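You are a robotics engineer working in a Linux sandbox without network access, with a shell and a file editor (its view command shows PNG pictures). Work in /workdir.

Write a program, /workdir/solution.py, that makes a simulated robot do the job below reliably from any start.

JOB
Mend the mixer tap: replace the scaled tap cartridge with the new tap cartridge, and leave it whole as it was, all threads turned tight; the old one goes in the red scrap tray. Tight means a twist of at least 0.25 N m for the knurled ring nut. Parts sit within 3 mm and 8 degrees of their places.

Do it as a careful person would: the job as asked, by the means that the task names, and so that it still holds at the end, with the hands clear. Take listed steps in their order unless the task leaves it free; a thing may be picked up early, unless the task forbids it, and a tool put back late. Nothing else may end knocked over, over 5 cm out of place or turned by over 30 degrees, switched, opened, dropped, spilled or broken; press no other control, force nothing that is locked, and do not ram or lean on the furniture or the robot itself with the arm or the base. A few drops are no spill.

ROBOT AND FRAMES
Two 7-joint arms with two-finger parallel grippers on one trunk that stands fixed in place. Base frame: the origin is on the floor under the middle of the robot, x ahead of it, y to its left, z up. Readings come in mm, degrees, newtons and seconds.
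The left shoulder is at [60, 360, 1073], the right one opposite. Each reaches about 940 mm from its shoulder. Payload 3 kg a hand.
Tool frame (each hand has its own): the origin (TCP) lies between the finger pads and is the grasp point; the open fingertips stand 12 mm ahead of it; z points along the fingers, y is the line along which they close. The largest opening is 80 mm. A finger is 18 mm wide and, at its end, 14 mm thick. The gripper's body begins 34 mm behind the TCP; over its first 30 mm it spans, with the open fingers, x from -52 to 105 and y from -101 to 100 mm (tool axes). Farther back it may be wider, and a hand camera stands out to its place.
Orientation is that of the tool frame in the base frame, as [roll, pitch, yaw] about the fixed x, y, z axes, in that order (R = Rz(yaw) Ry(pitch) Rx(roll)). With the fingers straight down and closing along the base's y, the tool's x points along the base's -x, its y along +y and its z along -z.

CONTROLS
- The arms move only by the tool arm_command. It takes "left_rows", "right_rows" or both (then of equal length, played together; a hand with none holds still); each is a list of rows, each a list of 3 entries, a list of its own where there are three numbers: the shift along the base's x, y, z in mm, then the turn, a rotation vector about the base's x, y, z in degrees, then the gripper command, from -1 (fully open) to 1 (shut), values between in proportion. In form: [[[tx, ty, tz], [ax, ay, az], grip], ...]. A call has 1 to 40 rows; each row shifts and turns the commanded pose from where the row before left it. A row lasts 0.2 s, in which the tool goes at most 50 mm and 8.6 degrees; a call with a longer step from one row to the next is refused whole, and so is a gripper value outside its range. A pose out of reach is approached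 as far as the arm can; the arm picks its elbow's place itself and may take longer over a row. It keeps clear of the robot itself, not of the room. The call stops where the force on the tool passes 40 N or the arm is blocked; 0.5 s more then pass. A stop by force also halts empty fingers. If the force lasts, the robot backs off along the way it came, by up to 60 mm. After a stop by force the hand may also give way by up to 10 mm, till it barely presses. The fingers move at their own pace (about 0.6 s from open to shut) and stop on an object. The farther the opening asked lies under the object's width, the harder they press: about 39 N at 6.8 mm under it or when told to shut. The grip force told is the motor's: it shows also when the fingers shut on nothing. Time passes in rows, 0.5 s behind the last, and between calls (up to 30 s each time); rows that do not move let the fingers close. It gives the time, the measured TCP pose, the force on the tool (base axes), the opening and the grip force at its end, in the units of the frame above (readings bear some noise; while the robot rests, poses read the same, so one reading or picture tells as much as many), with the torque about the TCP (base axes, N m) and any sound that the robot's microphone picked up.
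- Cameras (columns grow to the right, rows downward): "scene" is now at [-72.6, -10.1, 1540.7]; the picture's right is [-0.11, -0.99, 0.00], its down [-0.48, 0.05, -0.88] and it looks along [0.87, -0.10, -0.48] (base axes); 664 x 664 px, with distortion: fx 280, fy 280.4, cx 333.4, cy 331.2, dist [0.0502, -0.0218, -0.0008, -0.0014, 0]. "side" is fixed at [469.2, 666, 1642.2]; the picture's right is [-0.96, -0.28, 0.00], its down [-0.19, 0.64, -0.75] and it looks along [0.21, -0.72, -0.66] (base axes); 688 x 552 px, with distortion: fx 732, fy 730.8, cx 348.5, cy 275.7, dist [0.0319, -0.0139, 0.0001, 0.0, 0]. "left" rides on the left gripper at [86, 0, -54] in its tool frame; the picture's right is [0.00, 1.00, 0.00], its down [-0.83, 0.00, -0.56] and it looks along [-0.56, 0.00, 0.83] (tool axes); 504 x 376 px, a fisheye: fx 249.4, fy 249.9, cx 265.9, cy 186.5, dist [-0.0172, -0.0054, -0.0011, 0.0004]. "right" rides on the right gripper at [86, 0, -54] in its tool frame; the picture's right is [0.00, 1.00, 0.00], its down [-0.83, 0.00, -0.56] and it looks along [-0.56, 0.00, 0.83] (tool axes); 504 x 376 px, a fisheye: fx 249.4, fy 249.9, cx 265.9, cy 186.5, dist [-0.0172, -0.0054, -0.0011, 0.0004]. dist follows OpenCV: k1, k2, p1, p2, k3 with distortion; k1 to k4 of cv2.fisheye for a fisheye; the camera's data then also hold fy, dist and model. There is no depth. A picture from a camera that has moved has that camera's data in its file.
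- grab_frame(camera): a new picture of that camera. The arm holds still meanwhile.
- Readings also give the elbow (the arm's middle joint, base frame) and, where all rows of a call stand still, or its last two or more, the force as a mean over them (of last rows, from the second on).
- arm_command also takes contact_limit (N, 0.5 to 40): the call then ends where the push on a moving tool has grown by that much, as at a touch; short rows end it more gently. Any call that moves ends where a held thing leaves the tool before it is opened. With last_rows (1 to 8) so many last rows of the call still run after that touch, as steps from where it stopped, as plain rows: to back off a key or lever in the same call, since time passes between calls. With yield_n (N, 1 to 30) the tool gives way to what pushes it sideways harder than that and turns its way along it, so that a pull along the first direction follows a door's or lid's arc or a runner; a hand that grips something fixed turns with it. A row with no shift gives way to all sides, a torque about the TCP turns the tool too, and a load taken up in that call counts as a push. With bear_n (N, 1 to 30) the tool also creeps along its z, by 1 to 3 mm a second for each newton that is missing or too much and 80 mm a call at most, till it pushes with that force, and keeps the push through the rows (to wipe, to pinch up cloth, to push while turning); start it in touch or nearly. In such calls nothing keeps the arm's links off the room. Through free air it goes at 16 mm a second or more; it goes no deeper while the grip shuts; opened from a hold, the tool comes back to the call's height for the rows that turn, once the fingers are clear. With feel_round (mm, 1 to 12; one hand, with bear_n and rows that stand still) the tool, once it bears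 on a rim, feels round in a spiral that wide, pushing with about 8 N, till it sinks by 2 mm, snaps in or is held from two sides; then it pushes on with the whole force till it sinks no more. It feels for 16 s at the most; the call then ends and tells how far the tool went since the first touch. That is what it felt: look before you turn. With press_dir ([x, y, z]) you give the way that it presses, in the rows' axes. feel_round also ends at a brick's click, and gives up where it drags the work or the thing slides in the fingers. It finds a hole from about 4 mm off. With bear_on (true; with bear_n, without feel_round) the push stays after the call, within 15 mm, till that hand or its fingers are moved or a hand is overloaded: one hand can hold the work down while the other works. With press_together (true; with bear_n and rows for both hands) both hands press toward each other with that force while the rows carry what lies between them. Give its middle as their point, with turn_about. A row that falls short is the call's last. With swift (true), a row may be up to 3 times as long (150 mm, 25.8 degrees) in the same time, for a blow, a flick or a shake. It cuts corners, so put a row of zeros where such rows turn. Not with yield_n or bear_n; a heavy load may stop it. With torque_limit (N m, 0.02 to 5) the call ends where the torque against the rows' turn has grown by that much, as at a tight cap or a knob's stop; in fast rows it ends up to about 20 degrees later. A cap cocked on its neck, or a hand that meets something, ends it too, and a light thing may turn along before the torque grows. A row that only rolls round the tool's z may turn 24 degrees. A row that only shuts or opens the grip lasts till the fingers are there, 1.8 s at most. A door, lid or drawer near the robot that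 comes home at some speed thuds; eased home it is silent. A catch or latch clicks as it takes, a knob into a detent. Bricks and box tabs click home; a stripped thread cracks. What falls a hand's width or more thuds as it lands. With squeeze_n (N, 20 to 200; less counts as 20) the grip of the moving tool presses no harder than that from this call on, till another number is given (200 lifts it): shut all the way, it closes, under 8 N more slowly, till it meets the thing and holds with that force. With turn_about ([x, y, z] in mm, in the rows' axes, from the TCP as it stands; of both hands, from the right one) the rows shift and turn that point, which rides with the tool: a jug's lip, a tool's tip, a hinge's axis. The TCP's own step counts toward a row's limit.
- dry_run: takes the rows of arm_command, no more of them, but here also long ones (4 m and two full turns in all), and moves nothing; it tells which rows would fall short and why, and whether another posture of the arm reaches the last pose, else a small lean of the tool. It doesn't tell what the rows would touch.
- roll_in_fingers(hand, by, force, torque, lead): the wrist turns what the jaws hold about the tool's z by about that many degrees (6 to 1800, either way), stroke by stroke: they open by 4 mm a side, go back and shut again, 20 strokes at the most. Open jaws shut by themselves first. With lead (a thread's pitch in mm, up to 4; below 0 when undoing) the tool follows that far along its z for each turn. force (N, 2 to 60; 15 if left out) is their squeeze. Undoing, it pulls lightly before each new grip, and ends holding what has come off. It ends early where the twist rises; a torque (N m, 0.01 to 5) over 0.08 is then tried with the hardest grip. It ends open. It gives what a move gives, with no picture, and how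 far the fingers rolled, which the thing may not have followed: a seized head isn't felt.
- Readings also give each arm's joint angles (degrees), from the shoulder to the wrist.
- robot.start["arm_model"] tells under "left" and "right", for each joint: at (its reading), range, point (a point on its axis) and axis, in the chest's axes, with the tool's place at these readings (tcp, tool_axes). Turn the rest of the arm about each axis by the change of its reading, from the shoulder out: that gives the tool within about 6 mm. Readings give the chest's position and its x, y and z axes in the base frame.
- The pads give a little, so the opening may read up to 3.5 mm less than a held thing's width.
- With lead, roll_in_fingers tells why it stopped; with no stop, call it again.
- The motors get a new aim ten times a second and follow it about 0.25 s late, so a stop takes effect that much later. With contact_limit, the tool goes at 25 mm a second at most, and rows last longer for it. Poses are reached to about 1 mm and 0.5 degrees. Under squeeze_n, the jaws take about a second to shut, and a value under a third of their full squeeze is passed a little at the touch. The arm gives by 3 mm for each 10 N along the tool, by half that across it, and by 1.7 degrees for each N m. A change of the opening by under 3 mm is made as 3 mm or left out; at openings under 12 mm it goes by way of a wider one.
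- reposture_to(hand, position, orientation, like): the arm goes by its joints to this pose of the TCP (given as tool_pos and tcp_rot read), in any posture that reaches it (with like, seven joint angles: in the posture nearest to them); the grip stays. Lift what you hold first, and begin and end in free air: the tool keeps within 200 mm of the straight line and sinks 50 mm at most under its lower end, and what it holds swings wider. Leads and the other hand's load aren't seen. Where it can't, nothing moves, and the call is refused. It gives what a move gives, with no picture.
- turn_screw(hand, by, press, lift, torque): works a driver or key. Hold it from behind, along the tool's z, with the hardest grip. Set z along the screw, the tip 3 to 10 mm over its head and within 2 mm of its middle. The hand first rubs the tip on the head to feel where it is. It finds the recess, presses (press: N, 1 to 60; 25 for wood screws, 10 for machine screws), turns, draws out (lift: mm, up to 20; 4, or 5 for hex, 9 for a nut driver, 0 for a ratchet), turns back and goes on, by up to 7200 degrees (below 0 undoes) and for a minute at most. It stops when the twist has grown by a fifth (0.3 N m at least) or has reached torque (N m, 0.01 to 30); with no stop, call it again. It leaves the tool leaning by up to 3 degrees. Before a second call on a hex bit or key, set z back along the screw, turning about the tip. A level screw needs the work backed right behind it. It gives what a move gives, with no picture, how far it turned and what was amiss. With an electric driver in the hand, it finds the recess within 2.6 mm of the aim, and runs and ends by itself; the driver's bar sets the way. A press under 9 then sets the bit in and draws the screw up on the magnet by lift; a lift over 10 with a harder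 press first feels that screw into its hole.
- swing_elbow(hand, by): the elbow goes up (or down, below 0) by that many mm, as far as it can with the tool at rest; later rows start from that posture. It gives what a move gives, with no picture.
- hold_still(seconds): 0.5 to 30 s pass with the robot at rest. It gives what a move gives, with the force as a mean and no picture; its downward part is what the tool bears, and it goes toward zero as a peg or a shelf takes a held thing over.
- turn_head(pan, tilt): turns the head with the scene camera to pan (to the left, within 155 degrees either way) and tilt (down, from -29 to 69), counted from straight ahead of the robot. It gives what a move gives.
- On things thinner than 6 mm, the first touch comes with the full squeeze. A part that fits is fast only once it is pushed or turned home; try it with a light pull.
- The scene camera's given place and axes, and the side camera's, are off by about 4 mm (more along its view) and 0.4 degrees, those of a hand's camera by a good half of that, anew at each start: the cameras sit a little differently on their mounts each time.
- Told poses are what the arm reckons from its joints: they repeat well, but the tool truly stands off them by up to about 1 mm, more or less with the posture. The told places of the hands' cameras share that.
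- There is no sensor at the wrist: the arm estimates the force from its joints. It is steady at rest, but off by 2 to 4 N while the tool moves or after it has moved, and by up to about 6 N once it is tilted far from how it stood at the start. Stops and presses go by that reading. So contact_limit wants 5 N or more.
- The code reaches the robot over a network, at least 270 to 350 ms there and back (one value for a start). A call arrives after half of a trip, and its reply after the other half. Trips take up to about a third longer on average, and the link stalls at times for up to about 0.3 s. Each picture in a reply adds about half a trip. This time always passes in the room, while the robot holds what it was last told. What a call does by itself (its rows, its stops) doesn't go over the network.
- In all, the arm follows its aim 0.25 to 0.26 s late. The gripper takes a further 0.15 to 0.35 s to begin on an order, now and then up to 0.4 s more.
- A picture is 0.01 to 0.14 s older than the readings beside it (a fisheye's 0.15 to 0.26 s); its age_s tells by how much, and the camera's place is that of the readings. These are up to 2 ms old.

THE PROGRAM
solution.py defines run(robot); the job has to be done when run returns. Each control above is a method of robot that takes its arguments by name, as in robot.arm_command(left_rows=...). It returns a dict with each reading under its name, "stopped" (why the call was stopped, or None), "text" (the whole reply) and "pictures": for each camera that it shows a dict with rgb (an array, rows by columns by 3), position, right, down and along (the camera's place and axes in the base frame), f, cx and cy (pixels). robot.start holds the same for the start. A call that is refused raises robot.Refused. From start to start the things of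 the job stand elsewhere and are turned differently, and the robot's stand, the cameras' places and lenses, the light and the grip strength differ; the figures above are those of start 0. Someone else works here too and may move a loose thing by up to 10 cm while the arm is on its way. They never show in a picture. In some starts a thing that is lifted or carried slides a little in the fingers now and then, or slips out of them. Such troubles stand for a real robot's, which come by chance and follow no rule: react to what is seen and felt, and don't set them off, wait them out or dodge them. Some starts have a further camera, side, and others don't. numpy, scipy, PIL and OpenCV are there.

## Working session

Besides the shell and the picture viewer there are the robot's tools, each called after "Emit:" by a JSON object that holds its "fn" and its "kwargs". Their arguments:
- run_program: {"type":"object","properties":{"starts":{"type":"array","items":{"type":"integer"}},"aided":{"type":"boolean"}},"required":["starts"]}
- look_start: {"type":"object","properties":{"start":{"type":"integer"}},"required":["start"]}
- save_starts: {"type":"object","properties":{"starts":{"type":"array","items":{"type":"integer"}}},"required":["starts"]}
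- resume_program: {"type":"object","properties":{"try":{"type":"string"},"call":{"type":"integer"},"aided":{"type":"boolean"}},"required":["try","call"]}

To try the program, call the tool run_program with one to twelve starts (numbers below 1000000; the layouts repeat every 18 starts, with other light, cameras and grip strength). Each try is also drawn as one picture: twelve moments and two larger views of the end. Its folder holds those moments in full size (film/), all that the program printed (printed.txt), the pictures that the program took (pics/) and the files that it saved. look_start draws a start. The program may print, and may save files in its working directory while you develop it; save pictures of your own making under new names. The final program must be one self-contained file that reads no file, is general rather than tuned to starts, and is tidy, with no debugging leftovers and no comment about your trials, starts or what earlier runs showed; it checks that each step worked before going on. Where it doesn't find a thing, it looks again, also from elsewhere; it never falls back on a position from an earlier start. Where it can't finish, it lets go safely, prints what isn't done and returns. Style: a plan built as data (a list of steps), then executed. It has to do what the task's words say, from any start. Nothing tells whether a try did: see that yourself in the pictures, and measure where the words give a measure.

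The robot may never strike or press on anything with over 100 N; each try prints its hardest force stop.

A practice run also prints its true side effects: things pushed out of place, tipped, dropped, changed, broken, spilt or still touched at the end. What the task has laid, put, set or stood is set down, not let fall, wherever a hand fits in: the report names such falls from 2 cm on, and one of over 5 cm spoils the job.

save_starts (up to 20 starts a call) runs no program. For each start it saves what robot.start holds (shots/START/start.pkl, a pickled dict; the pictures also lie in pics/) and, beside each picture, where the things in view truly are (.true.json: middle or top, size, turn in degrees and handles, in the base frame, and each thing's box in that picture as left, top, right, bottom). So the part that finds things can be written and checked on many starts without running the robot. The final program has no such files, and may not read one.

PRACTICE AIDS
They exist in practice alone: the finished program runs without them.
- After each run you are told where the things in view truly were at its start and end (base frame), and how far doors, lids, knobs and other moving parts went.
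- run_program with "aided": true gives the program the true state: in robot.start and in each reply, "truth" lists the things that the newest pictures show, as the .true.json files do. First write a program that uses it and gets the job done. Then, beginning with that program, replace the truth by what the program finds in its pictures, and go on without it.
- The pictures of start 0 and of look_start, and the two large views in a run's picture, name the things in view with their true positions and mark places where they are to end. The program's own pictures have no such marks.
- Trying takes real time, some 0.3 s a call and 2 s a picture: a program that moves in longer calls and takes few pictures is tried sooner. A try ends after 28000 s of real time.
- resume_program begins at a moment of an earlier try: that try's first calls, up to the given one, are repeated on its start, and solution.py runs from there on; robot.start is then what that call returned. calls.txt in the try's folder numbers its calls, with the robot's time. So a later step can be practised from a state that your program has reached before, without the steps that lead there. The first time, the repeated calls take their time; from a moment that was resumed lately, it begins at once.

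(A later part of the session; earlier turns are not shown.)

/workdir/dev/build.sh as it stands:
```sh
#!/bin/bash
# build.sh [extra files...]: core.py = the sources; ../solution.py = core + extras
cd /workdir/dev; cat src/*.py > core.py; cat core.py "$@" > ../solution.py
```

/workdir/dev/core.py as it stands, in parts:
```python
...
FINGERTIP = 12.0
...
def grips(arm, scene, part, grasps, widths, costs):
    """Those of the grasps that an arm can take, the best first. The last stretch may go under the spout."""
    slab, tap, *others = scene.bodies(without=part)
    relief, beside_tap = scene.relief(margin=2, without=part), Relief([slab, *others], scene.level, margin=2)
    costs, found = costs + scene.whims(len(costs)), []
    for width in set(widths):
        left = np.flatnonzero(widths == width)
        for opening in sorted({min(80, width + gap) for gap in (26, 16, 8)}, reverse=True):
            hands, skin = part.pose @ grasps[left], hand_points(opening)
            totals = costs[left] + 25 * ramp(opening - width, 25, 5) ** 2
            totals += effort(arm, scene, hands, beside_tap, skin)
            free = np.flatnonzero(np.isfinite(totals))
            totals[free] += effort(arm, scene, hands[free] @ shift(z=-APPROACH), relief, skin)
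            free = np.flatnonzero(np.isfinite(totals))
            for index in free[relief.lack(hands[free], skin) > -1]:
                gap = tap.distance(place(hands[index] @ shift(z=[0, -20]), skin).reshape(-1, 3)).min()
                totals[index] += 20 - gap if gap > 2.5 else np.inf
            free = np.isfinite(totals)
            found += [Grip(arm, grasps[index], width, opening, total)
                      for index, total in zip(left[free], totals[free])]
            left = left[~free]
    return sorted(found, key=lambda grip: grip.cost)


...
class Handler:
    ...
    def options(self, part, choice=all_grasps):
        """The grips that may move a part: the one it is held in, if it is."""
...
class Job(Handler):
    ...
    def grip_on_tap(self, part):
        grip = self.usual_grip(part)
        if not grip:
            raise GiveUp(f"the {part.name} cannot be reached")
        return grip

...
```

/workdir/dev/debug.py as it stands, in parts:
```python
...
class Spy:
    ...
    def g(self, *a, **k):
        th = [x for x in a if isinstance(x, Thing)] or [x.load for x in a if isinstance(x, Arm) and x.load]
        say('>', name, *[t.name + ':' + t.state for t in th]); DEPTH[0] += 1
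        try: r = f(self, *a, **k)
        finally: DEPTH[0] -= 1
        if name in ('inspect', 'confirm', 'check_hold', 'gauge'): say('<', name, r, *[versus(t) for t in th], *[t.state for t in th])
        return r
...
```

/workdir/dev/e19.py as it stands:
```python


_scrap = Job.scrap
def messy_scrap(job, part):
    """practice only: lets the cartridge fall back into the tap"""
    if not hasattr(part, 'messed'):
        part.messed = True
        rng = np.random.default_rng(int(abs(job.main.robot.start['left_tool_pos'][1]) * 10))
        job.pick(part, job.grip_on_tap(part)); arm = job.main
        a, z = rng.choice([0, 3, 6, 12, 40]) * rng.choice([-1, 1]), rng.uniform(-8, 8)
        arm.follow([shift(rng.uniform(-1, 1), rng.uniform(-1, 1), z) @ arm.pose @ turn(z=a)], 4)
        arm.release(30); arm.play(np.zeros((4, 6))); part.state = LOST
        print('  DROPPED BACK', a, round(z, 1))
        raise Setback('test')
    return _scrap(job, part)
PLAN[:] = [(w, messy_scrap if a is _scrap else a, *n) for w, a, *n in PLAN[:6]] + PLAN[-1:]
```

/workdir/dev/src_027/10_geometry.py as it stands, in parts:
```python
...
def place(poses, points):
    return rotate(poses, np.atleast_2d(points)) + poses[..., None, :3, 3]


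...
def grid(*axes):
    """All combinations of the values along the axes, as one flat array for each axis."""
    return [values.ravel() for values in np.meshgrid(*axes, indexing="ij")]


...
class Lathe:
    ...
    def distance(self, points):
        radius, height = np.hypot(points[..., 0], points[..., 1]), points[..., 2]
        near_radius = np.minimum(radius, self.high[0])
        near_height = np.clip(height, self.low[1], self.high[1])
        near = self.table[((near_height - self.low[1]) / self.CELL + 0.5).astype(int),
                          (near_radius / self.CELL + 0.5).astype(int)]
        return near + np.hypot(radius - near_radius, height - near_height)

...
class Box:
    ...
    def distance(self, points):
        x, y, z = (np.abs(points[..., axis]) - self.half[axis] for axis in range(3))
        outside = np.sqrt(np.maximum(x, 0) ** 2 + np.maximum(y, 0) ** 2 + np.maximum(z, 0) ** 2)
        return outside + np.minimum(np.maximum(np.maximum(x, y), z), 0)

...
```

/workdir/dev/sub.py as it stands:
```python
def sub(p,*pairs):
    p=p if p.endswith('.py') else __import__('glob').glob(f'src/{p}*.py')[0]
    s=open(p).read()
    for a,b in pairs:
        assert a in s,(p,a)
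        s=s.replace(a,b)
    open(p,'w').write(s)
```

Emit:
{"fn": "run_program", "kwargs": {"starts": [1,2,3,4,5,6], "aided": true}}

```text
start 1: the program ran to its end; ended at 253 s after 92 calls; force stops 0; side effects: none; picture: runs/036_start1/film.png
truly, at the start (base frame, mm): new tap cartridge middle [727.0, 3.0, 945.0], turned 156.0 degrees; tap dome middle [748.0, 150.0, 1036.0], turned -90.0 degrees; tap lever middle [748.0, 189.0, 1077.0], turned -90.0 degrees; tray top [778.0, -201.0, 914.0], turned -125.0 degrees
truly, at the end (base frame, mm): new tap cartridge middle [727.0, 3.0, 945.0], turned 156.0 degrees; knurled ring nut middle [819.0, 467.0, 921.0], turned -36.0 degrees; tap dome middle [781.0, 593.0, 927.0], turned -90.0 degrees; tap lever middle [746.0, 449.0, 930.0], turned -90.0 degrees; scaled tap cartridge middle [759.0, -189.0, 949.0], turned -45.0 degrees; tray top [778.0, -201.0, 914.0], turned -125.0 degrees
truly, parts that move: top left new kitchen units drawer slides from 0 (shut) to 475 (open) mm: 0 at the start, 0 to 0 on the way, 0 at the end; second left new kitchen units drawer slides from 0 (shut) to 475 (open) mm: 0 at the start, 0 to 0 on the way, 0 at the end; top right new kitchen units drawer slides from 0 (shut) to 475 (open) mm: 0 at the start, 0 to 0 on the way, 0 at the end; second right new kitchen units drawer slides from 0 (shut) to 475 (open) mm: 0 at the start, 0 to 0 on the way, 0 at the end
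find the tap and the things around it
measure where the tap stands
pull off the lever
pull off the dome
unscrew the ring nut
put the scaled cartridge into the tray
  setback: the jaws did not get hold of the scaled cartridge
clear the hands
The tap is mended.

start 2: the program ran to its end; ended at 248 s after 88 calls; force stops 0; side effects: none; picture: runs/036_start2/film.png
truly, at the start (base frame, mm): new tap cartridge middle [486.0, 403.0, 945.0], turned 83.0 degrees; tap dome middle [387.0, 529.0, 1036.0], turned -45.0 degrees; tap lever middle [359.0, 557.0, 1077.0], turned -45.0 degrees; tray top [638.0, 284.0, 914.0], turned -29.0 degrees
truly, at the end (base frame, mm): new tap cartridge middle [486.0, 403.0, 945.0], turned 83.0 degrees; knurled ring nut middle [584.0, 485.0, 921.0], turned -37.0 degrees; tap dome middle [170.0, 862.0, 927.0], turned -38.0 degrees; tap lever middle [207.0, 771.0, 930.0], turned 15.0 degrees; scaled tap cartridge middle [637.0, 284.0, 949.0], turned -44.0 degrees; tray top [638.0, 284.0, 914.0], turned -29.0 degrees
truly, parts that move: top left new kitchen units drawer slides from 0 (shut) to 475 (open) mm: 0 at the start, 0 to 0 on the way, 0 at the end; second left new kitchen units drawer slides from 0 (shut) to 475 (open) mm: 0 at the start, 0 to 0 on the way, 0 at the end; top right new kitchen units drawer slides from 0 (shut) to 475 (open) mm: 0 at the start, 0 to 0 on the way, 0 at the end; second right new kitchen units drawer slides from 0 (shut) to 475 (open) mm: 0 at the start, 0 to 0 on the way, 0 at the end
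find the tap and the things around it
measure where the tap stands
pull off the lever
pull off the dome
unscrew the ring nut
put the scaled cartridge into the tray
  setback: the jaws did not get hold of the scaled cartridge
clear the hands
The tap is mended.

start 3: the program ran to its end; ended at 261 s after 91 calls; force stops 0; side effects: none; picture: runs/036_start3/film.png
truly, at the start (base frame, mm): new tap cartridge middle [580.0, -25.0, 945.0], turned -76.0 degrees; tap dome middle [698.0, 100.0, 1036.0], turned -90.0 degrees; tap lever middle [698.0, 139.0, 1077.0], turned -90.0 degrees; tray top [762.0, -166.0, 914.0], turned -87.0 degrees; red scrap tray middle [762.0, -166.0, 922.0], turned -87.0 degrees
truly, at the end (base frame, mm): new tap cartridge middle [580.0, -25.0, 945.0], turned -76.0 degrees; knurled ring nut middle [800.0, 502.0, 921.0], turned -12.0 degrees; tap dome middle [638.0, 358.0, 927.0], turned -105.0 degrees; tap lever middle [693.0, 485.0, 930.0], turned -90.0 degrees; scaled tap cartridge middle [763.0, -166.0, 949.0], turned -90.0 degrees; tray top [762.0, -166.0, 914.0], turned -87.0 degrees
truly, parts that move: top left new kitchen units drawer slides from 0 (shut) to 475 (open) mm: 0 at the start, 0 to 0 on the way, 0 at the end; second left new kitchen units drawer slides from 0 (shut) to 475 (open) mm: 0 at the start, 0 to 0 on the way, 0 at the end; top right new kitchen units drawer slides from 0 (shut) to 475 (open) mm: 0 at the start, 0 to 0 on the way, 0 at the end; second right new kitchen units drawer slides from 0 (shut) to 475 (open) mm: 0 at the start, 0 to 0 on the way, 0 at the end
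find the tap and the things around it
measure where the tap stands
pull off the lever
pull off the dome
unscrew the ring nut
put the scaled cartridge into the tray
  setback: the jaws did not get hold of the scaled cartridge
clear the hands
The tap is mended.

start 4: the program ran to its end; ended at 255 s after 89 calls; force stops 0; side effects: none; picture: runs/036_start4/film.png
truly, at the start (base frame, mm): new tap cartridge middle [522.0, -117.0, 945.0], turned -145.0 degrees; tap dome middle [648.0, 50.0, 1036.0], turned -90.0 degrees; tap lever middle [648.0, 90.0, 1077.0], turned -90.0 degrees; tray top [657.0, -194.0, 914.0], turned -113.0 degrees; red scrap tray middle [657.0, -194.0, 922.0], turned -113.0 degrees
truly, at the end (base frame, mm): new tap cartridge middle [522.0, -117.0, 945.0], turned -145.0 degrees; knurled ring nut middle [656.0, 611.0, 921.0], turned -8.0 degrees; tap dome middle [674.0, 502.0, 927.0], turned -90.0 degrees; tap lever middle [619.0, 359.0, 930.0], turned -90.0 degrees; scaled tap cartridge middle [655.0, -196.0, 949.0], turned -87.0 degrees; tray top [657.0, -194.0, 914.0], turned -113.0 degrees
truly, parts that move: top left new kitchen units drawer slides from 0 (shut) to 475 (open) mm: 0 at the start, 0 to 0 on the way, 0 at the end; second left new kitchen units drawer slides from 0 (shut) to 475 (open) mm: 0 at the start, 0 to 0 on the way, 0 at the end; third left new kitchen units drawer slides from 0 (shut) to 475 (open) mm: 0 at the start, 0 to 0 on the way, 0 at the end; top right new kitchen units drawer slides from 0 (shut) to 475 (open) mm: 0 at the start, 0 to 0 on the way, 0 at the end
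find the tap and the things around it
measure where the tap stands
pull off the lever
pull off the dome
unscrew the ring nut
put the scaled cartridge into the tray
  setback: the jaws did not get hold of the scaled cartridge
clear the hands
The tap is mended.

start 5: the program ran to its end; ended at 263 s after 98 calls; force stops 0; side effects: none; picture: runs/036_start5/film.png
truly, at the start (base frame, mm): new tap cartridge middle [728.0, -122.0, 945.0], turned -166.0 degrees; tap dome middle [648.0, 50.0, 1036.0], turned -90.0 degrees; tap lever middle [648.0, 90.0, 1077.0], turned -90.0 degrees; tray top [679.0, -265.0, 914.0], turned -90.0 degrees; red scrap tray middle [679.0, -265.0, 922.0], turned -90.0 degrees
truly, at the end (base frame, mm): new tap cartridge middle [728.0, -122.0, 945.0], turned -166.0 degrees; knurled ring nut middle [675.0, 503.0, 921.0], turned -2.0 degrees; tap dome middle [763.0, 322.0, 927.0], turned -91.0 degrees; tap lever middle [654.0, 359.0, 930.0], turned -89.0 degrees; scaled tap cartridge middle [680.0, -265.0, 949.0], turned -90.0 degrees; tray top [679.0, -265.0, 914.0], turned -90.0 degrees
truly, parts that move: top left new kitchen units drawer slides from 0 (shut) to 475 (open) mm: 0 at the start, 0 to 0 on the way, 0 at the end; second left new kitchen units drawer slides from 0 (shut) to 475 (open) mm: 0 at the start, 0 to 0 on the way, 0 at the end; third left new kitchen units drawer slides from 0 (shut) to 475 (open) mm: 0 at the start, 0 to 0 on the way, 0 at the end; top right new kitchen units drawer slides from 0 (shut) to 475 (open) mm: 0 at the start, 0 to 0 on the way, 0 at the end; second right new kitchen units drawer slides from 0 (shut) to 475 (open) mm: 0 at the start, 0 to 0 on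 the way, 0 at the end
find the tap and the things around it
measure where the tap stands
pull off the lever
pull off the dome
unscrew the ring nut
put the scaled cartridge into the tray
  setback: the jaws did not get hold of the scaled cartridge
clear the hands
The tap is mended.

start 6: the program ran to its end; ended at 258 s after 92 calls; force stops 0; side effects: none; picture: runs/036_start6/film.png
truly, at the start (base frame, mm): new tap cartridge middle [657.0, -48.0, 945.0], turned -9.0 degrees; tap dome middle [698.0, 100.0, 1036.0], turned -90.0 degrees; tap lever middle [698.0, 140.0, 1077.0], turned -90.0 degrees; tray top [808.0, -236.0, 914.0], turned -99.0 degrees
truly, at the end (base frame, mm): new tap cartridge middle [657.0, -48.0, 945.0], turned -9.0 degrees; knurled ring nut middle [782.0, 412.0, 921.0], turned -12.0 degrees; tap dome middle [729.0, 538.0, 927.0], turned -90.0 degrees; tap lever middle [692.0, 394.0, 930.0], turned -90.0 degrees; scaled tap cartridge middle [808.0, -239.0, 949.0], turned -90.0 degrees; tray top [807.0, -236.0, 914.0], turned -99.0 degrees
truly, parts that move: top left new kitchen units drawer slides from 0 (shut) to 475 (open) mm: 0 at the start, 0 to 0 on the way, 0 at the end; second left new kitchen units drawer slides from 0 (shut) to 475 (open) mm: 0 at the start, 0 to 0 on the way, 0 at the end; top right new kitchen units drawer slides from 0 (shut) to 475 (open) mm: 0 at the start, 0 to 0 on the way, 0 at the end; second right new kitchen units drawer slides from 0 (shut) to 475 (open) mm: 0 at the start, 0 to 0 on the way, 0 at the end
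find the tap and the things around it
measure where the tap stands
pull off the lever
pull off the dome
unscrew the ring nut
put the scaled cartridge into the tray
  setback: the jaws did not get hold of the scaled cartridge
clear the hands
The tap is mended.
```

```bash
cd /workdir/dev; grep -n -A8 "def distance" src/10_geometry.py | head -70; grep -h -A7 "> pick scaled" ../runs/036_start1/trace.txt | head -12 | cut -c1-170; grep -h "plan_move" ../runs/036_start*/trace.txt | grep -v "51\.\|46\.\|4[23]\." | cut -c1-170
```

```text
128:    def distance(self, points):
129-        radius, height = np.hypot(points[..., 0], points[..., 1]), points[..., 2]
130-        near_radius = np.minimum(radius, self.high[0])
131-        near_height = np.clip(height, self.low[1], self.high[1])
132-        near = self.table[((near_height - self.low[1]) / self.CELL + 0.5).astype(int),
133-                          (near_radius / self.CELL + 0.5).astype(int)]
134-        return near + np.hypot(radius - near_radius, height - near_height)
135-
136-    @staticmethod
--
175:    def distance(self, points):
176-        x, y, z = (np.abs(points[..., axis]) - self.half[axis] for axis in range(3))
177-        outside = np.sqrt(np.maximum(x, 0) ** 2 + np.maximum(y, 0) ** 2 + np.maximum(z, 0) ** 2)
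178-        return outside + np.minimum(np.maximum(np.maximum(x, y), z), 0)
179-
180-    def patches(self, step):
181-        for axis, sign in itertools.product(range(3), (-1, 1)):
182-            spans = [(2 * midpoints(2 * half, step) - 1) * half for half in self.half]
183-            spans[axis] = [sign * self.half[axis]]
--
220:    def distance(self, points):
221-        return np.min([solid.distance(rotate(into, points) + origin(into))
222-                       for solid, into in zip(self.solids, self.into)], axis=0)
223-
224-    def edges(self, eye):
225-        found = [(place(solid.at, points), rotate(solid.at, pieces))
226-                 for solid, into in zip(self.solids, self.into)
227-                 for points, pieces in solid.edges(rotate(into, eye) + origin(into), self.step)]
228-        return tuple(np.concatenate(column) for column in zip(*found))
--
241:    def distance(self, points):
242-        return self.shape.distance(place(invert(self.pose), points))
243-
244-    def hides(self, points, eye):
245-        """Which of the points this body hides from an eye."""
246-        rays = unit(eye - points)
247-        nearest = ((self.middle - points) * rays).sum(-1)
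248-        travel = np.maximum(nearest - self.shape.radius, 0) + 1.2
249-        limit = np.minimum(nearest + self.shape.radius, norm(eye - points))
> pick scaled cartridge:on the tap
  #69 t184 l n16  [748.2, 149.3, 1071.9] yaw 0.0 tilt 0.1 F [1.3, -2.8, 0.3] Tz -0.07 w 60.8  
  #70 t187 l n12 {'contact_limit': 8} [748.4, 149.3, 1041.7] yaw 0.1 tilt 0.2 F [0.8, -1.9, 2.1] Tz -0.02 w 60.8 STOP the force on the tool changed by as much 
  setback: the jaws did not get hold of the scaled cartridge
> recover
  #71 t189 l n3  [747.9, 149.4, 1086.9] yaw 0.1 tilt 0.2 F [1.0, 0.0, 0.4] Tz -0.17 w 60.8  
> gauge scaled cartridge:on the tap
  #72 t190 l n5  [747.8, 149.5, 1117.1] yaw -0.4 tilt 0.0 F [1.1, -1.2, 1.2] Tz -0.09 w 60.8  
--
  > pick scaled cartridge:on the tap
    #81 t224 l n32  [748.0, 172.2, 1098.8] yaw -90.3 tilt 29.8 F [2.4, -1.2, -0.4] Tz -0.16 w 49.6  
    #82 t228 l n12 {'contact_limit': 8} [747.9, 149.3, 1058.4] yaw -90.0 tilt 30.3 F [2.2, -1.1, 1.1] Tz 0.02 w 49.6  
  plan_move 614 grips 9 spots 1.1s ('left', 'w', 23.8, 'grasp', array([ 0.,  0., 53.]), 'picktilt 30', array([ 758.5, -187.7,  967.6]), 'tilt 30', 'stance', 0, 'cost 37')
  plan_move 515 grips 9 spots 0.3s ('left', 'w', 23.8, 'grasp', array([ 0. ,  0. , 50.5]), 'picktilt 5', array([637.5, 284. , 964.6]), 'tilt 5', 'stance', 0, 'cost 9')
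  plan_move 779 grips 9 spots 0.9s ('right', 'w', 23.8, 'grasp', array([ 0.,  0., 53.]), 'picktilt 15', array([ 764.2, -166. ,  967.4]), 'tilt 15', 'stance', 0, 'cost 20'
  plan_move 1002 grips 9 spots 0.5s ('left', 'w', 23.8, 'grasp', array([ 0.,  0., 53.]), 'picktilt 10', array([ 656.5, -195.1,  967.4]), 'tilt 10', 'stance', 0, 'cost 10'
  plan_move 996 grips 9 spots 0.6s ('right', 'w', 23.8, 'grasp', array([ 0. ,  0. , 50.5]), 'picktilt 0', array([ 681.2, -265.4,  965.5]), 'tilt 0', 'stance', 0, 'cost 12
  plan_move 770 grips 9 spots 0.9s ('right', 'w', 23.8, 'grasp', array([ 0.,  0., 53.]), 'picktilt 10', array([ 808.4, -239.1,  967.6]), 'tilt 10', 'stance', 0, 'cost 20'
```

```bash
cd /workdir/dev; python3 - <<'E'
from sub import sub
sub('50',
('''        left = np.flatnonzero(widths == width)
''','''        left = np.flatnonzero(widths == width)
        pads = np.stack(grid([0], np.outer([-1, 1], width / 2 + np.array([0, 3])).ravel(), [FINGERTIP]), -1)
        left = left[tap.distance(place(part.pose @ grasps[left], pads)).min(-1) > 0]    # not round the tap
'''))
sub('e19.py',('job.grip_on_tap(part)','next(g for g in job.options(part) if g.arm is job.main)'))
E
./build.sh debug.py e19.py; grep -n -A4 "^def grid\|^def place" src/10_geometry.py; cat kin.py | head -50
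```

```text
45:def place(poses, points):
46-    return rotate(poses, np.atleast_2d(points)) + poses[..., None, :3, 3]
47-
48-
49-def origin(poses):
--
90:def grid(*axes):
91-    """All combinations of the values along the axes, as one flat array for each axis."""
92-    return [values.ravel() for values in np.meshgrid(*axes, indexing="ij")]
93-
94-
# kinematic stand-in: checks the planning without the simulator
from util import *
import core,copy
NOTES=[]
def setpose(arm,P):
    r=arm.readings; r[arm.side+'_tool_pos']=origin(P).copy(); r[arm.side+'_tcp_rot']=Rotation.from_matrix(P[:3,:3]).as_euler('xyz',True)
    r[arm.side+'_joint angles']=arm.chain.solve(P[None])[0][0]
def follow(arm,poses,pace,**o):
    setpose(arm,poses[-1]); arm.readings[arm.side+'_opening']=40*(1-arm.grip) if not arm.load else arm.width
    if arm.load: arm.load.pose=arm.pose@invert(arm.grasp)
    return False
Arm.follow=follow; Arm.raise_elbow=lambda a:None
def play(arm,steps,**o):
    arm.readings[arm.side+'_opening']=40*(1-arm.grip); return False
Arm.play=play
_route=core.route
def route(arm,goal,scene):
    t=time.time(); R=np.array(_route(arm,goal,scene)); want=posture(arm,scene,R[:-1],scene.relief(10,floor=55))[1]
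    L=norm(np.diff(origin(R)[:,:2],axis=0)).sum()-norm(origin(goal-arm.pose)[:2])
    if want.max()>0 or L>30: NOTES.append(f"{arm.side[0]}{origin(arm.pose).round()}->{origin(goal).round()} +{L:.0f} want {want.max():.0f}@{want.argmax()}/{len(R)} top {R[:,2,3].max():.0f}" if want.max()>0 else f"+{L:.0f}")
    return list(R)
core.route=route
def seize(j,part,grip):
    setpose(grip.arm,part.pose@grip.grasp); grip.arm.readings[grip.arm.side+'_opening']=min(grip.width,52)
Handler.seize=seize; Handler.confirm=lambda *a:None; Handler.check_hold=lambda *a:None
Handler.look_from=lambda j,arm,pose:(arm.jaws(80,now=False),j.travel(arm,pose),type('V',(),dict(eye=place(pose,arm.camera)[0])))[2]
def inspect(j,thing,point,follow_up=True):
    v=None
    for _ in range(2):
        v=j.look_at(point,thing.shape.radius,max(75,1.4*thing.shape.radius)*np.array([1,1.3,1.7,2.3,3]),v and v.eye)
        if not v: NOTES.append('NO VIEW '+thing.name); break
    if isinstance(thing,Part) and thing.stance(thing.pose[None])[0]==UPRIGHT:
        thing.pose=moved_to(turn(*swing(thing.pose[:3,2],UP))@thing.pose,origin(thing.pose))
    thing.state=LOOSE; return True
Handler.inspect=inspect
def unscrew(j,nut):
    P=j.over_tap(nut,nut.seat+nut.holds[0][0]); j.travel(j.main,shift(z=45)@P); setpose(j.main,shift(z=24)@P); j.main.readings[j.main.side+'_opening']=47
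    nut.pose=j.main.pose@invert(nut.usual_grasp()); j.main.hold(nut,nut.usual_grasp())
Job.unscrew=unscrew; Job.screw_down=lambda *a:None
def bear(arm,*a,**k): pass
Arm.bear=bear
_g=Job.gauge
Job.gauge=lambda j,*a,**k:(_g(j,*a,**k),0)[1]
def surveyed(n):
    f=f'/tmp/surv{n}.pkl'; r=Fake(n); r.Refused=KeyError; j=Job(r); s=j.scene
    if not os.path.exists(f):
        j.survey(); pickle.dump((s.tap,s.wood,s.inland.values,{k:(t.pose,t.state) for k,t in s.things.items()},j.main.side),open(f,'wb'))
    tap,s.wood,inl,th,side=pickle.load(open(f,'rb')); s.inland=Chart(inl); T=shot_truth(n)
    for k,(p,st) in th.items(): s.things[k].pose,s.things[k].state=p,st
    tap[:3,3]=[*T['tap dome']['centre'][:2],910]; s.move_tap(tap); j.main=j.arms[side=='right']
```

Emit:
{"fn": "run_program", "kwargs": {"starts": [1,2,3,4,5,6,7,8], "aided": true}}

```text
start 1: the program ran to its end; ended at 266 s after 96 calls; force stops 0; side effects: none; picture: runs/037_start1/film.png
truly, at the start (base frame, mm): new tap cartridge middle [727.0, 3.0, 945.0], turned 156.0 degrees; tap dome middle [748.0, 150.0, 1036.0], turned -90.0 degrees; tap lever middle [748.0, 189.0, 1077.0], turned -90.0 degrees; tray top [778.0, -201.0, 914.0], turned -125.0 degrees
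truly, at the end (base frame, mm): new tap cartridge middle [727.0, 3.0, 945.0], turned 156.0 degrees; knurled ring nut middle [819.0, 467.0, 921.0], turned -42.0 degrees; tap dome middle [781.0, 593.0, 927.0], turned -90.0 degrees; tap lever middle [745.0, 449.0, 930.0], turned -90.0 degrees; scaled tap cartridge middle [758.0, -188.0, 949.0], turned -69.0 degrees; tray top [778.0, -201.0, 914.0], turned -125.0 degrees
truly, parts that move: top left new kitchen units drawer slides from 0 (shut) to 475 (open) mm: 0 at the start, 0 to 0 on the way, 0 at the end; second left new kitchen units drawer slides from 0 (shut) to 475 (open) mm: 0 at the start, 0 to 0 on the way, 0 at the end; top right new kitchen units drawer slides from 0 (shut) to 475 (open) mm: 0 at the start, 0 to 0 on the way, 0 at the end; second right new kitchen units drawer slides from 0 (shut) to 475 (open) mm: 0 at the start, 0 to 0 on the way, 0 at the end
find the tap and the things around it
measure where the tap stands
pull off the lever
pull off the dome
unscrew the ring nut
put the scaled cartridge into the tray
  DROPPED BACK 12 4.6
  setback: test
clear the hands
The tap is mended.

start 2: the program ran to its end; ended at 271 s after 99 calls; force stops 0; side effects: none; picture: runs/037_start2/film.png
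truly, at the start (base frame, mm): new tap cartridge middle [486.0, 403.0, 945.0], turned 83.0 degrees; tap dome middle [387.0, 529.0, 1036.0], turned -45.0 degrees; tap lever middle [359.0, 557.0, 1077.0], turned -45.0 degrees; tray top [638.0, 284.0, 914.0], turned -29.0 degrees
truly, at the end (base frame, mm): new tap cartridge middle [486.0, 403.0, 945.0], turned 83.0 degrees; knurled ring nut middle [584.0, 484.0, 921.0], turned -39.0 degrees; tap dome middle [170.0, 863.0, 927.0], turned -45.0 degrees; tap lever middle [205.0, 771.0, 930.0], turned 16.0 degrees; scaled tap cartridge middle [637.0, 283.0, 949.0], turned -28.0 degrees; tray top [638.0, 284.0, 914.0], turned -29.0 degrees
truly, parts that move: top left new kitchen units drawer slides from 0 (shut) to 475 (open) mm: 0 at the start, 0 to 0 on the way, 0 at the end; second left new kitchen units drawer slides from 0 (shut) to 475 (open) mm: 0 at the start, 0 to 0 on the way, 0 at the end; top right new kitchen units drawer slides from 0 (shut) to 475 (open) mm: 0 at the start, 0 to 0 on the way, 0 at the end; second right new kitchen units drawer slides from 0 (shut) to 475 (open) mm: 0 at the start, 0 to 0 on the way, 0 at the end
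find the tap and the things around it
measure where the tap stands
pull off the lever
pull off the dome
unscrew the ring nut
put the scaled cartridge into the tray
  DROPPED BACK -12 6.6
  setback: test
clear the hands
The tap is mended.

start 3: the program ran to its end; ended at 277 s after 98 calls; force stops 0; side effects: none; picture: runs/037_start3/film.png
truly, at the start (base frame, mm): new tap cartridge middle [580.0, -25.0, 945.0], turned -76.0 degrees; tap dome middle [698.0, 100.0, 1036.0], turned -90.0 degrees; tap lever middle [698.0, 139.0, 1077.0], turned -90.0 degrees; tray top [762.0, -166.0, 914.0], turned -87.0 degrees; red scrap tray middle [762.0, -166.0, 922.0], turned -87.0 degrees
truly, at the end (base frame, mm): new tap cartridge middle [580.0, -25.0, 945.0], turned -76.0 degrees; knurled ring nut middle [782.0, 501.0, 921.0], turned -11.0 degrees; tap dome middle [620.0, 358.0, 927.0], turned -90.0 degrees; tap lever middle [692.0, 484.0, 930.0], turned -90.0 degrees; scaled tap cartridge middle [763.0, -167.0, 949.0], turned -77.0 degrees; tray top [762.0, -166.0, 914.0], turned -87.0 degrees
truly, parts that move: top left new kitchen units drawer slides from 0 (shut) to 475 (open) mm: 0 at the start, 0 to 0 on the way, 0 at the end; second left new kitchen units drawer slides from 0 (shut) to 475 (open) mm: 0 at the start, 0 to 0 on the way, 0 at the end; top right new kitchen units drawer slides from 0 (shut) to 475 (open) mm: 0 at the start, 0 to 0 on the way, 0 at the end; second right new kitchen units drawer slides from 0 (shut) to 475 (open) mm: 0 at the start, 0 to 0 on the way, 0 at the end
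find the tap and the things around it
measure where the tap stands
pull off the lever
pull off the dome
unscrew the ring nut
put the scaled cartridge into the tray
  DROPPED BACK -12 6.1
  setback: test
clear the hands
The tap is mended.

start 4: the program ran to its end; ended at 273 s after 95 calls; force stops 0; side effects: none; picture: runs/037_start4/film.png
truly, at the start (base frame, mm): new tap cartridge middle [522.0, -117.0, 945.0], turned -145.0 degrees; tap dome middle [648.0, 50.0, 1036.0], turned -90.0 degrees; tap lever middle [648.0, 90.0, 1077.0], turned -90.0 degrees; tray top [657.0, -194.0, 914.0], turned -113.0 degrees; red scrap tray middle [657.0, -194.0, 922.0], turned -113.0 degrees
truly, at the end (base frame, mm): new tap cartridge middle [522.0, -117.0, 945.0], turned -145.0 degrees; knurled ring nut middle [638.0, 610.0, 921.0], turned -1.0 degrees; tap dome middle [675.0, 503.0, 927.0], turned -90.0 degrees; tap lever middle [619.0, 360.0, 930.0], turned -89.0 degrees; scaled tap cartridge middle [656.0, -194.0, 949.0], turned -77.0 degrees; tray top [657.0, -194.0, 914.0], turned -113.0 degrees
truly, parts that move: top left new kitchen units drawer slides from 0 (shut) to 475 (open) mm: 0 at the start, 0 to 0 on the way, 0 at the end; second left new kitchen units drawer slides from 0 (shut) to 475 (open) mm: 0 at the start, 0 to 0 on the way, 0 at the end; third left new kitchen units drawer slides from 0 (shut) to 475 (open) mm: 0 at the start, 0 to 0 on the way, 0 at the end; top right new kitchen units drawer slides from 0 (shut) to 475 (open) mm: 0 at the start, 0 to 0 on the way, 0 at the end
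find the tap and the things around it
measure where the tap stands
pull off the lever
pull off the dome
unscrew the ring nut
put the scaled cartridge into the tray
  DROPPED BACK -12 -0.9
  setback: test
clear the hands
The tap is mended.

start 5: the program ran to its end; ended at 276 s after 97 calls; force stops 0; side effects: none; picture: runs/037_start5/film.png
truly, at the start (base frame, mm): new tap cartridge middle [728.0, -122.0, 945.0], turned -166.0 degrees; tap dome middle [648.0, 50.0, 1036.0], turned -90.0 degrees; tap lever middle [648.0, 90.0, 1077.0], turned -90.0 degrees; tray top [679.0, -265.0, 914.0], turned -90.0 degrees; red scrap tray middle [679.0, -265.0, 922.0], turned -90.0 degrees
truly, at the end (base frame, mm): new tap cartridge middle [728.0, -122.0, 945.0], turned -166.0 degrees; knurled ring nut middle [674.0, 502.0, 921.0], turned -4.0 degrees; tap dome middle [763.0, 340.0, 927.0], turned -91.0 degrees; tap lever middle [657.0, 358.0, 930.0], turned -91.0 degrees; scaled tap cartridge middle [680.0, -265.0, 949.0], turned -101.0 degrees; tray top [679.0, -265.0, 914.0], turned -90.0 degrees
truly, parts that move: top left new kitchen units drawer slides from 0 (shut) to 475 (open) mm: 0 at the start, 0 to 0 on the way, 0 at the end; second left new kitchen units drawer slides from 0 (shut) to 475 (open) mm: 0 at the start, 0 to 0 on the way, 0 at the end; third left new kitchen units drawer slides from 0 (shut) to 475 (open) mm: 0 at the start, 0 to 0 on the way, 0 at the end; top right new kitchen units drawer slides from 0 (shut) to 475 (open) mm: 0 at the start, 0 to 0 on the way, 0 at the end; second right new kitchen units drawer slides from 0 (shut) to 475 (open) mm: 0 at the start, 0 to 0 on the way, 0 at the end
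find the tap and the things around it
measure where the tap stands
pull off the lever
pull off the dome
unscrew the ring nut
put the scaled cartridge into the tray
  DROPPED BACK 0 -3.7
  setback: test
clear the hands
The tap is mended.

start 6: the program ran to its end; ended at 274 s after 96 calls; force stops 0; side effects: none; picture: runs/037_start6/film.png
truly, at the start (base frame, mm): new tap cartridge middle [657.0, -48.0, 945.0], turned -9.0 degrees; tap dome middle [698.0, 100.0, 1036.0], turned -90.0 degrees; tap lever middle [698.0, 140.0, 1077.0], turned -90.0 degrees; tray top [808.0, -236.0, 914.0], turned -99.0 degrees
truly, at the end (base frame, mm): new tap cartridge middle [657.0, -48.0, 945.0], turned -9.0 degrees; knurled ring nut middle [782.0, 412.0, 921.0], turned -12.0 degrees; tap dome middle [729.0, 539.0, 927.0], turned -90.0 degrees; tap lever middle [692.0, 395.0, 930.0], turned -90.0 degrees; scaled tap cartridge middle [808.0, -238.0, 949.0], turned -137.0 degrees; tray top [808.0, -236.0, 914.0], turned -99.0 degrees
truly, parts that move: top left new kitchen units drawer slides from 0 (shut) to 475 (open) mm: 0 at the start, 0 to 0 on the way, 0 at the end; second left new kitchen units drawer slides from 0 (shut) to 475 (open) mm: 0 at the start, 0 to 0 on the way, 0 at the end; top right new kitchen units drawer slides from 0 (shut) to 475 (open) mm: 0 at the start, 0 to 0 on the way, 0 at the end; second right new kitchen units drawer slides from 0 (shut) to 475 (open) mm: 0 at the start, 0 to 0 on the way, 0 at the end
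find the tap and the things around it
measure where the tap stands
pull off the lever
pull off the dome
unscrew the ring nut
put the scaled cartridge into the tray
  DROPPED BACK 40 -3.5
  setback: test
clear the hands
The tap is mended.

start 7: the program ran to its end; ended at 291 s after 98 calls; force stops 0; side effects: none; picture: runs/037_start7/film.png
truly, at the start (base frame, mm): new tap cartridge middle [650.0, -46.0, 945.0], turned 78.0 degrees; tap dome middle [698.0, 100.0, 1036.0], turned -90.0 degrees; tap lever middle [698.0, 139.0, 1077.0], turned -90.0 degrees; tray top [783.0, -155.0, 914.0], turned -2.0 degrees; red scrap tray middle [783.0, -155.0, 922.0], turned -2.0 degrees
truly, at the end (base frame, mm): new tap cartridge middle [650.0, -46.0, 945.0], turned 78.0 degrees; knurled ring nut middle [800.0, 341.0, 921.0], turned -59.0 degrees; tap dome middle [693.0, 503.0, 927.0], turned -81.0 degrees; tap lever middle [719.0, 367.0, 930.0], turned -115.0 degrees; scaled tap cartridge middle [768.0, -128.0, 949.0], turned -121.0 degrees; tray top [783.0, -155.0, 914.0], turned -2.0 degrees
truly, parts that move: top left new kitchen units drawer slides from 0 (shut) to 475 (open) mm: 0 at the start, 0 to 0 on the way, 0 at the end; second left new kitchen units drawer slides from 0 (shut) to 475 (open) mm: 0 at the start, 0 to 0 on the way, 0 at the end; top right new kitchen units drawer slides from 0 (shut) to 475 (open) mm: 0 at the start, 0 to 0 on the way, 0 at the end
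find the tap and the things around it
measure where the tap stands
pull off the lever
  setback: the lever slipped
pull off the dome
unscrew the ring nut
put the scaled cartridge into the tray
  DROPPED BACK -6 5.9
  setback: test
clear the hands
The tap is mended.

start 8: the program ran to its end; ended at 275 s after 96 calls; force stops 0; side effects: none; picture: runs/037_start8/film.png
truly, at the start (base frame, mm): new tap cartridge middle [729.0, -101.0, 945.0], turned 99.0 degrees; tap dome middle [698.0, 100.0, 1036.0], turned -90.0 degrees; tap lever middle [698.0, 139.0, 1077.0], turned -90.0 degrees; tray top [778.0, -248.0, 914.0], turned -122.0 degrees; red scrap tray middle [778.0, -248.0, 922.0], turned -122.0 degrees
truly, at the end (base frame, mm): new tap cartridge middle [729.0, -101.0, 945.0], turned 99.0 degrees; knurled ring nut middle [729.0, 539.0, 921.0], turned -11.0 degrees; tap dome middle [621.0, -92.0, 927.0], turned -89.0 degrees; tap lever middle [697.0, 395.0, 930.0], turned -95.0 degrees; scaled tap cartridge middle [779.0, -249.0, 949.0], turned -75.0 degrees; tray top [778.0, -248.0, 914.0], turned -122.0 degrees
truly, parts that move: top left new kitchen units drawer slides from 0 (shut) to 475 (open) mm: 0 at the start, 0 to 0 on the way, 0 at the end; second left new kitchen units drawer slides from 0 (shut) to 475 (open) mm: 0 at the start, 0 to 0 on the way, 0 at the end; top right new kitchen units drawer slides from 0 (shut) to 475 (open) mm: 0 at the start, 0 to 0 on the way, 0 at the end; second right new kitchen units drawer slides from 0 (shut) to 475 (open) mm: 0 at the start, 0 to 0 on the way, 0 at the end
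find the tap and the things around it
measure where the tap stands
pull off the lever
pull off the dome
unscrew the ring nut
put the scaled cartridge into the tray
  DROPPED BACK -12 -5.9
  setback: test
clear the hands
The tap is mended.
```

```bash
cd /workdir/dev; ./build.sh; awk 'length>110' core.py; python3 -m pyflakes core.py 2>/dev/null; nproc; (timeout 500 python3 t24.py 1 30 > /tmp/a.txt 2>&1 &  timeout 500 python3 t24.py 2 30 slab > /tmp/b.txt 2>&1; wait); tail -3 /tmp/a.txt | cut -c1-200; tail -8 /tmp/b.txt | cut -c1-200; diff final_033.py ../solution.py; md5sum ../solution.py
```

```text
2
1.0
15 ring  (0, 0, -1) [ 82. -33.] 289 FAIL 24s !there is no way to move the r; !there is no way to move the r; !there is no way to move the r; !there is no way to move the r; l[
0.9666666666666667
1382a1383,1384
>         pads = np.stack(grid([0], np.outer([-1, 1], width / 2 + np.array([0, 3])).ravel(), [FINGERTIP]), -1)
>         left = left[tap.distance(place(part.pose @ grasps[left], pads)).min(-1) > 0]    # not round the tap
1793a1796,1800
>     def feel_after_setback(self, part):
>         """A part that has dropped back onto the tap may not sit home, which a picture hardly shows."""
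>         if part.state == ON_TAP and self.scene.setbacks:
>             self.feel(part, doubt=15)
> 
1806,1807c1813
<         if part.state == ON_TAP and self.scene.setbacks:
<             self.feel(part, doubt=15)
---
>         self.feel_after_setback(part)
1855a1862
>         self.feel_after_setback(part)
f085a9002796fe75a460758364267dcc  ../solution.py
```

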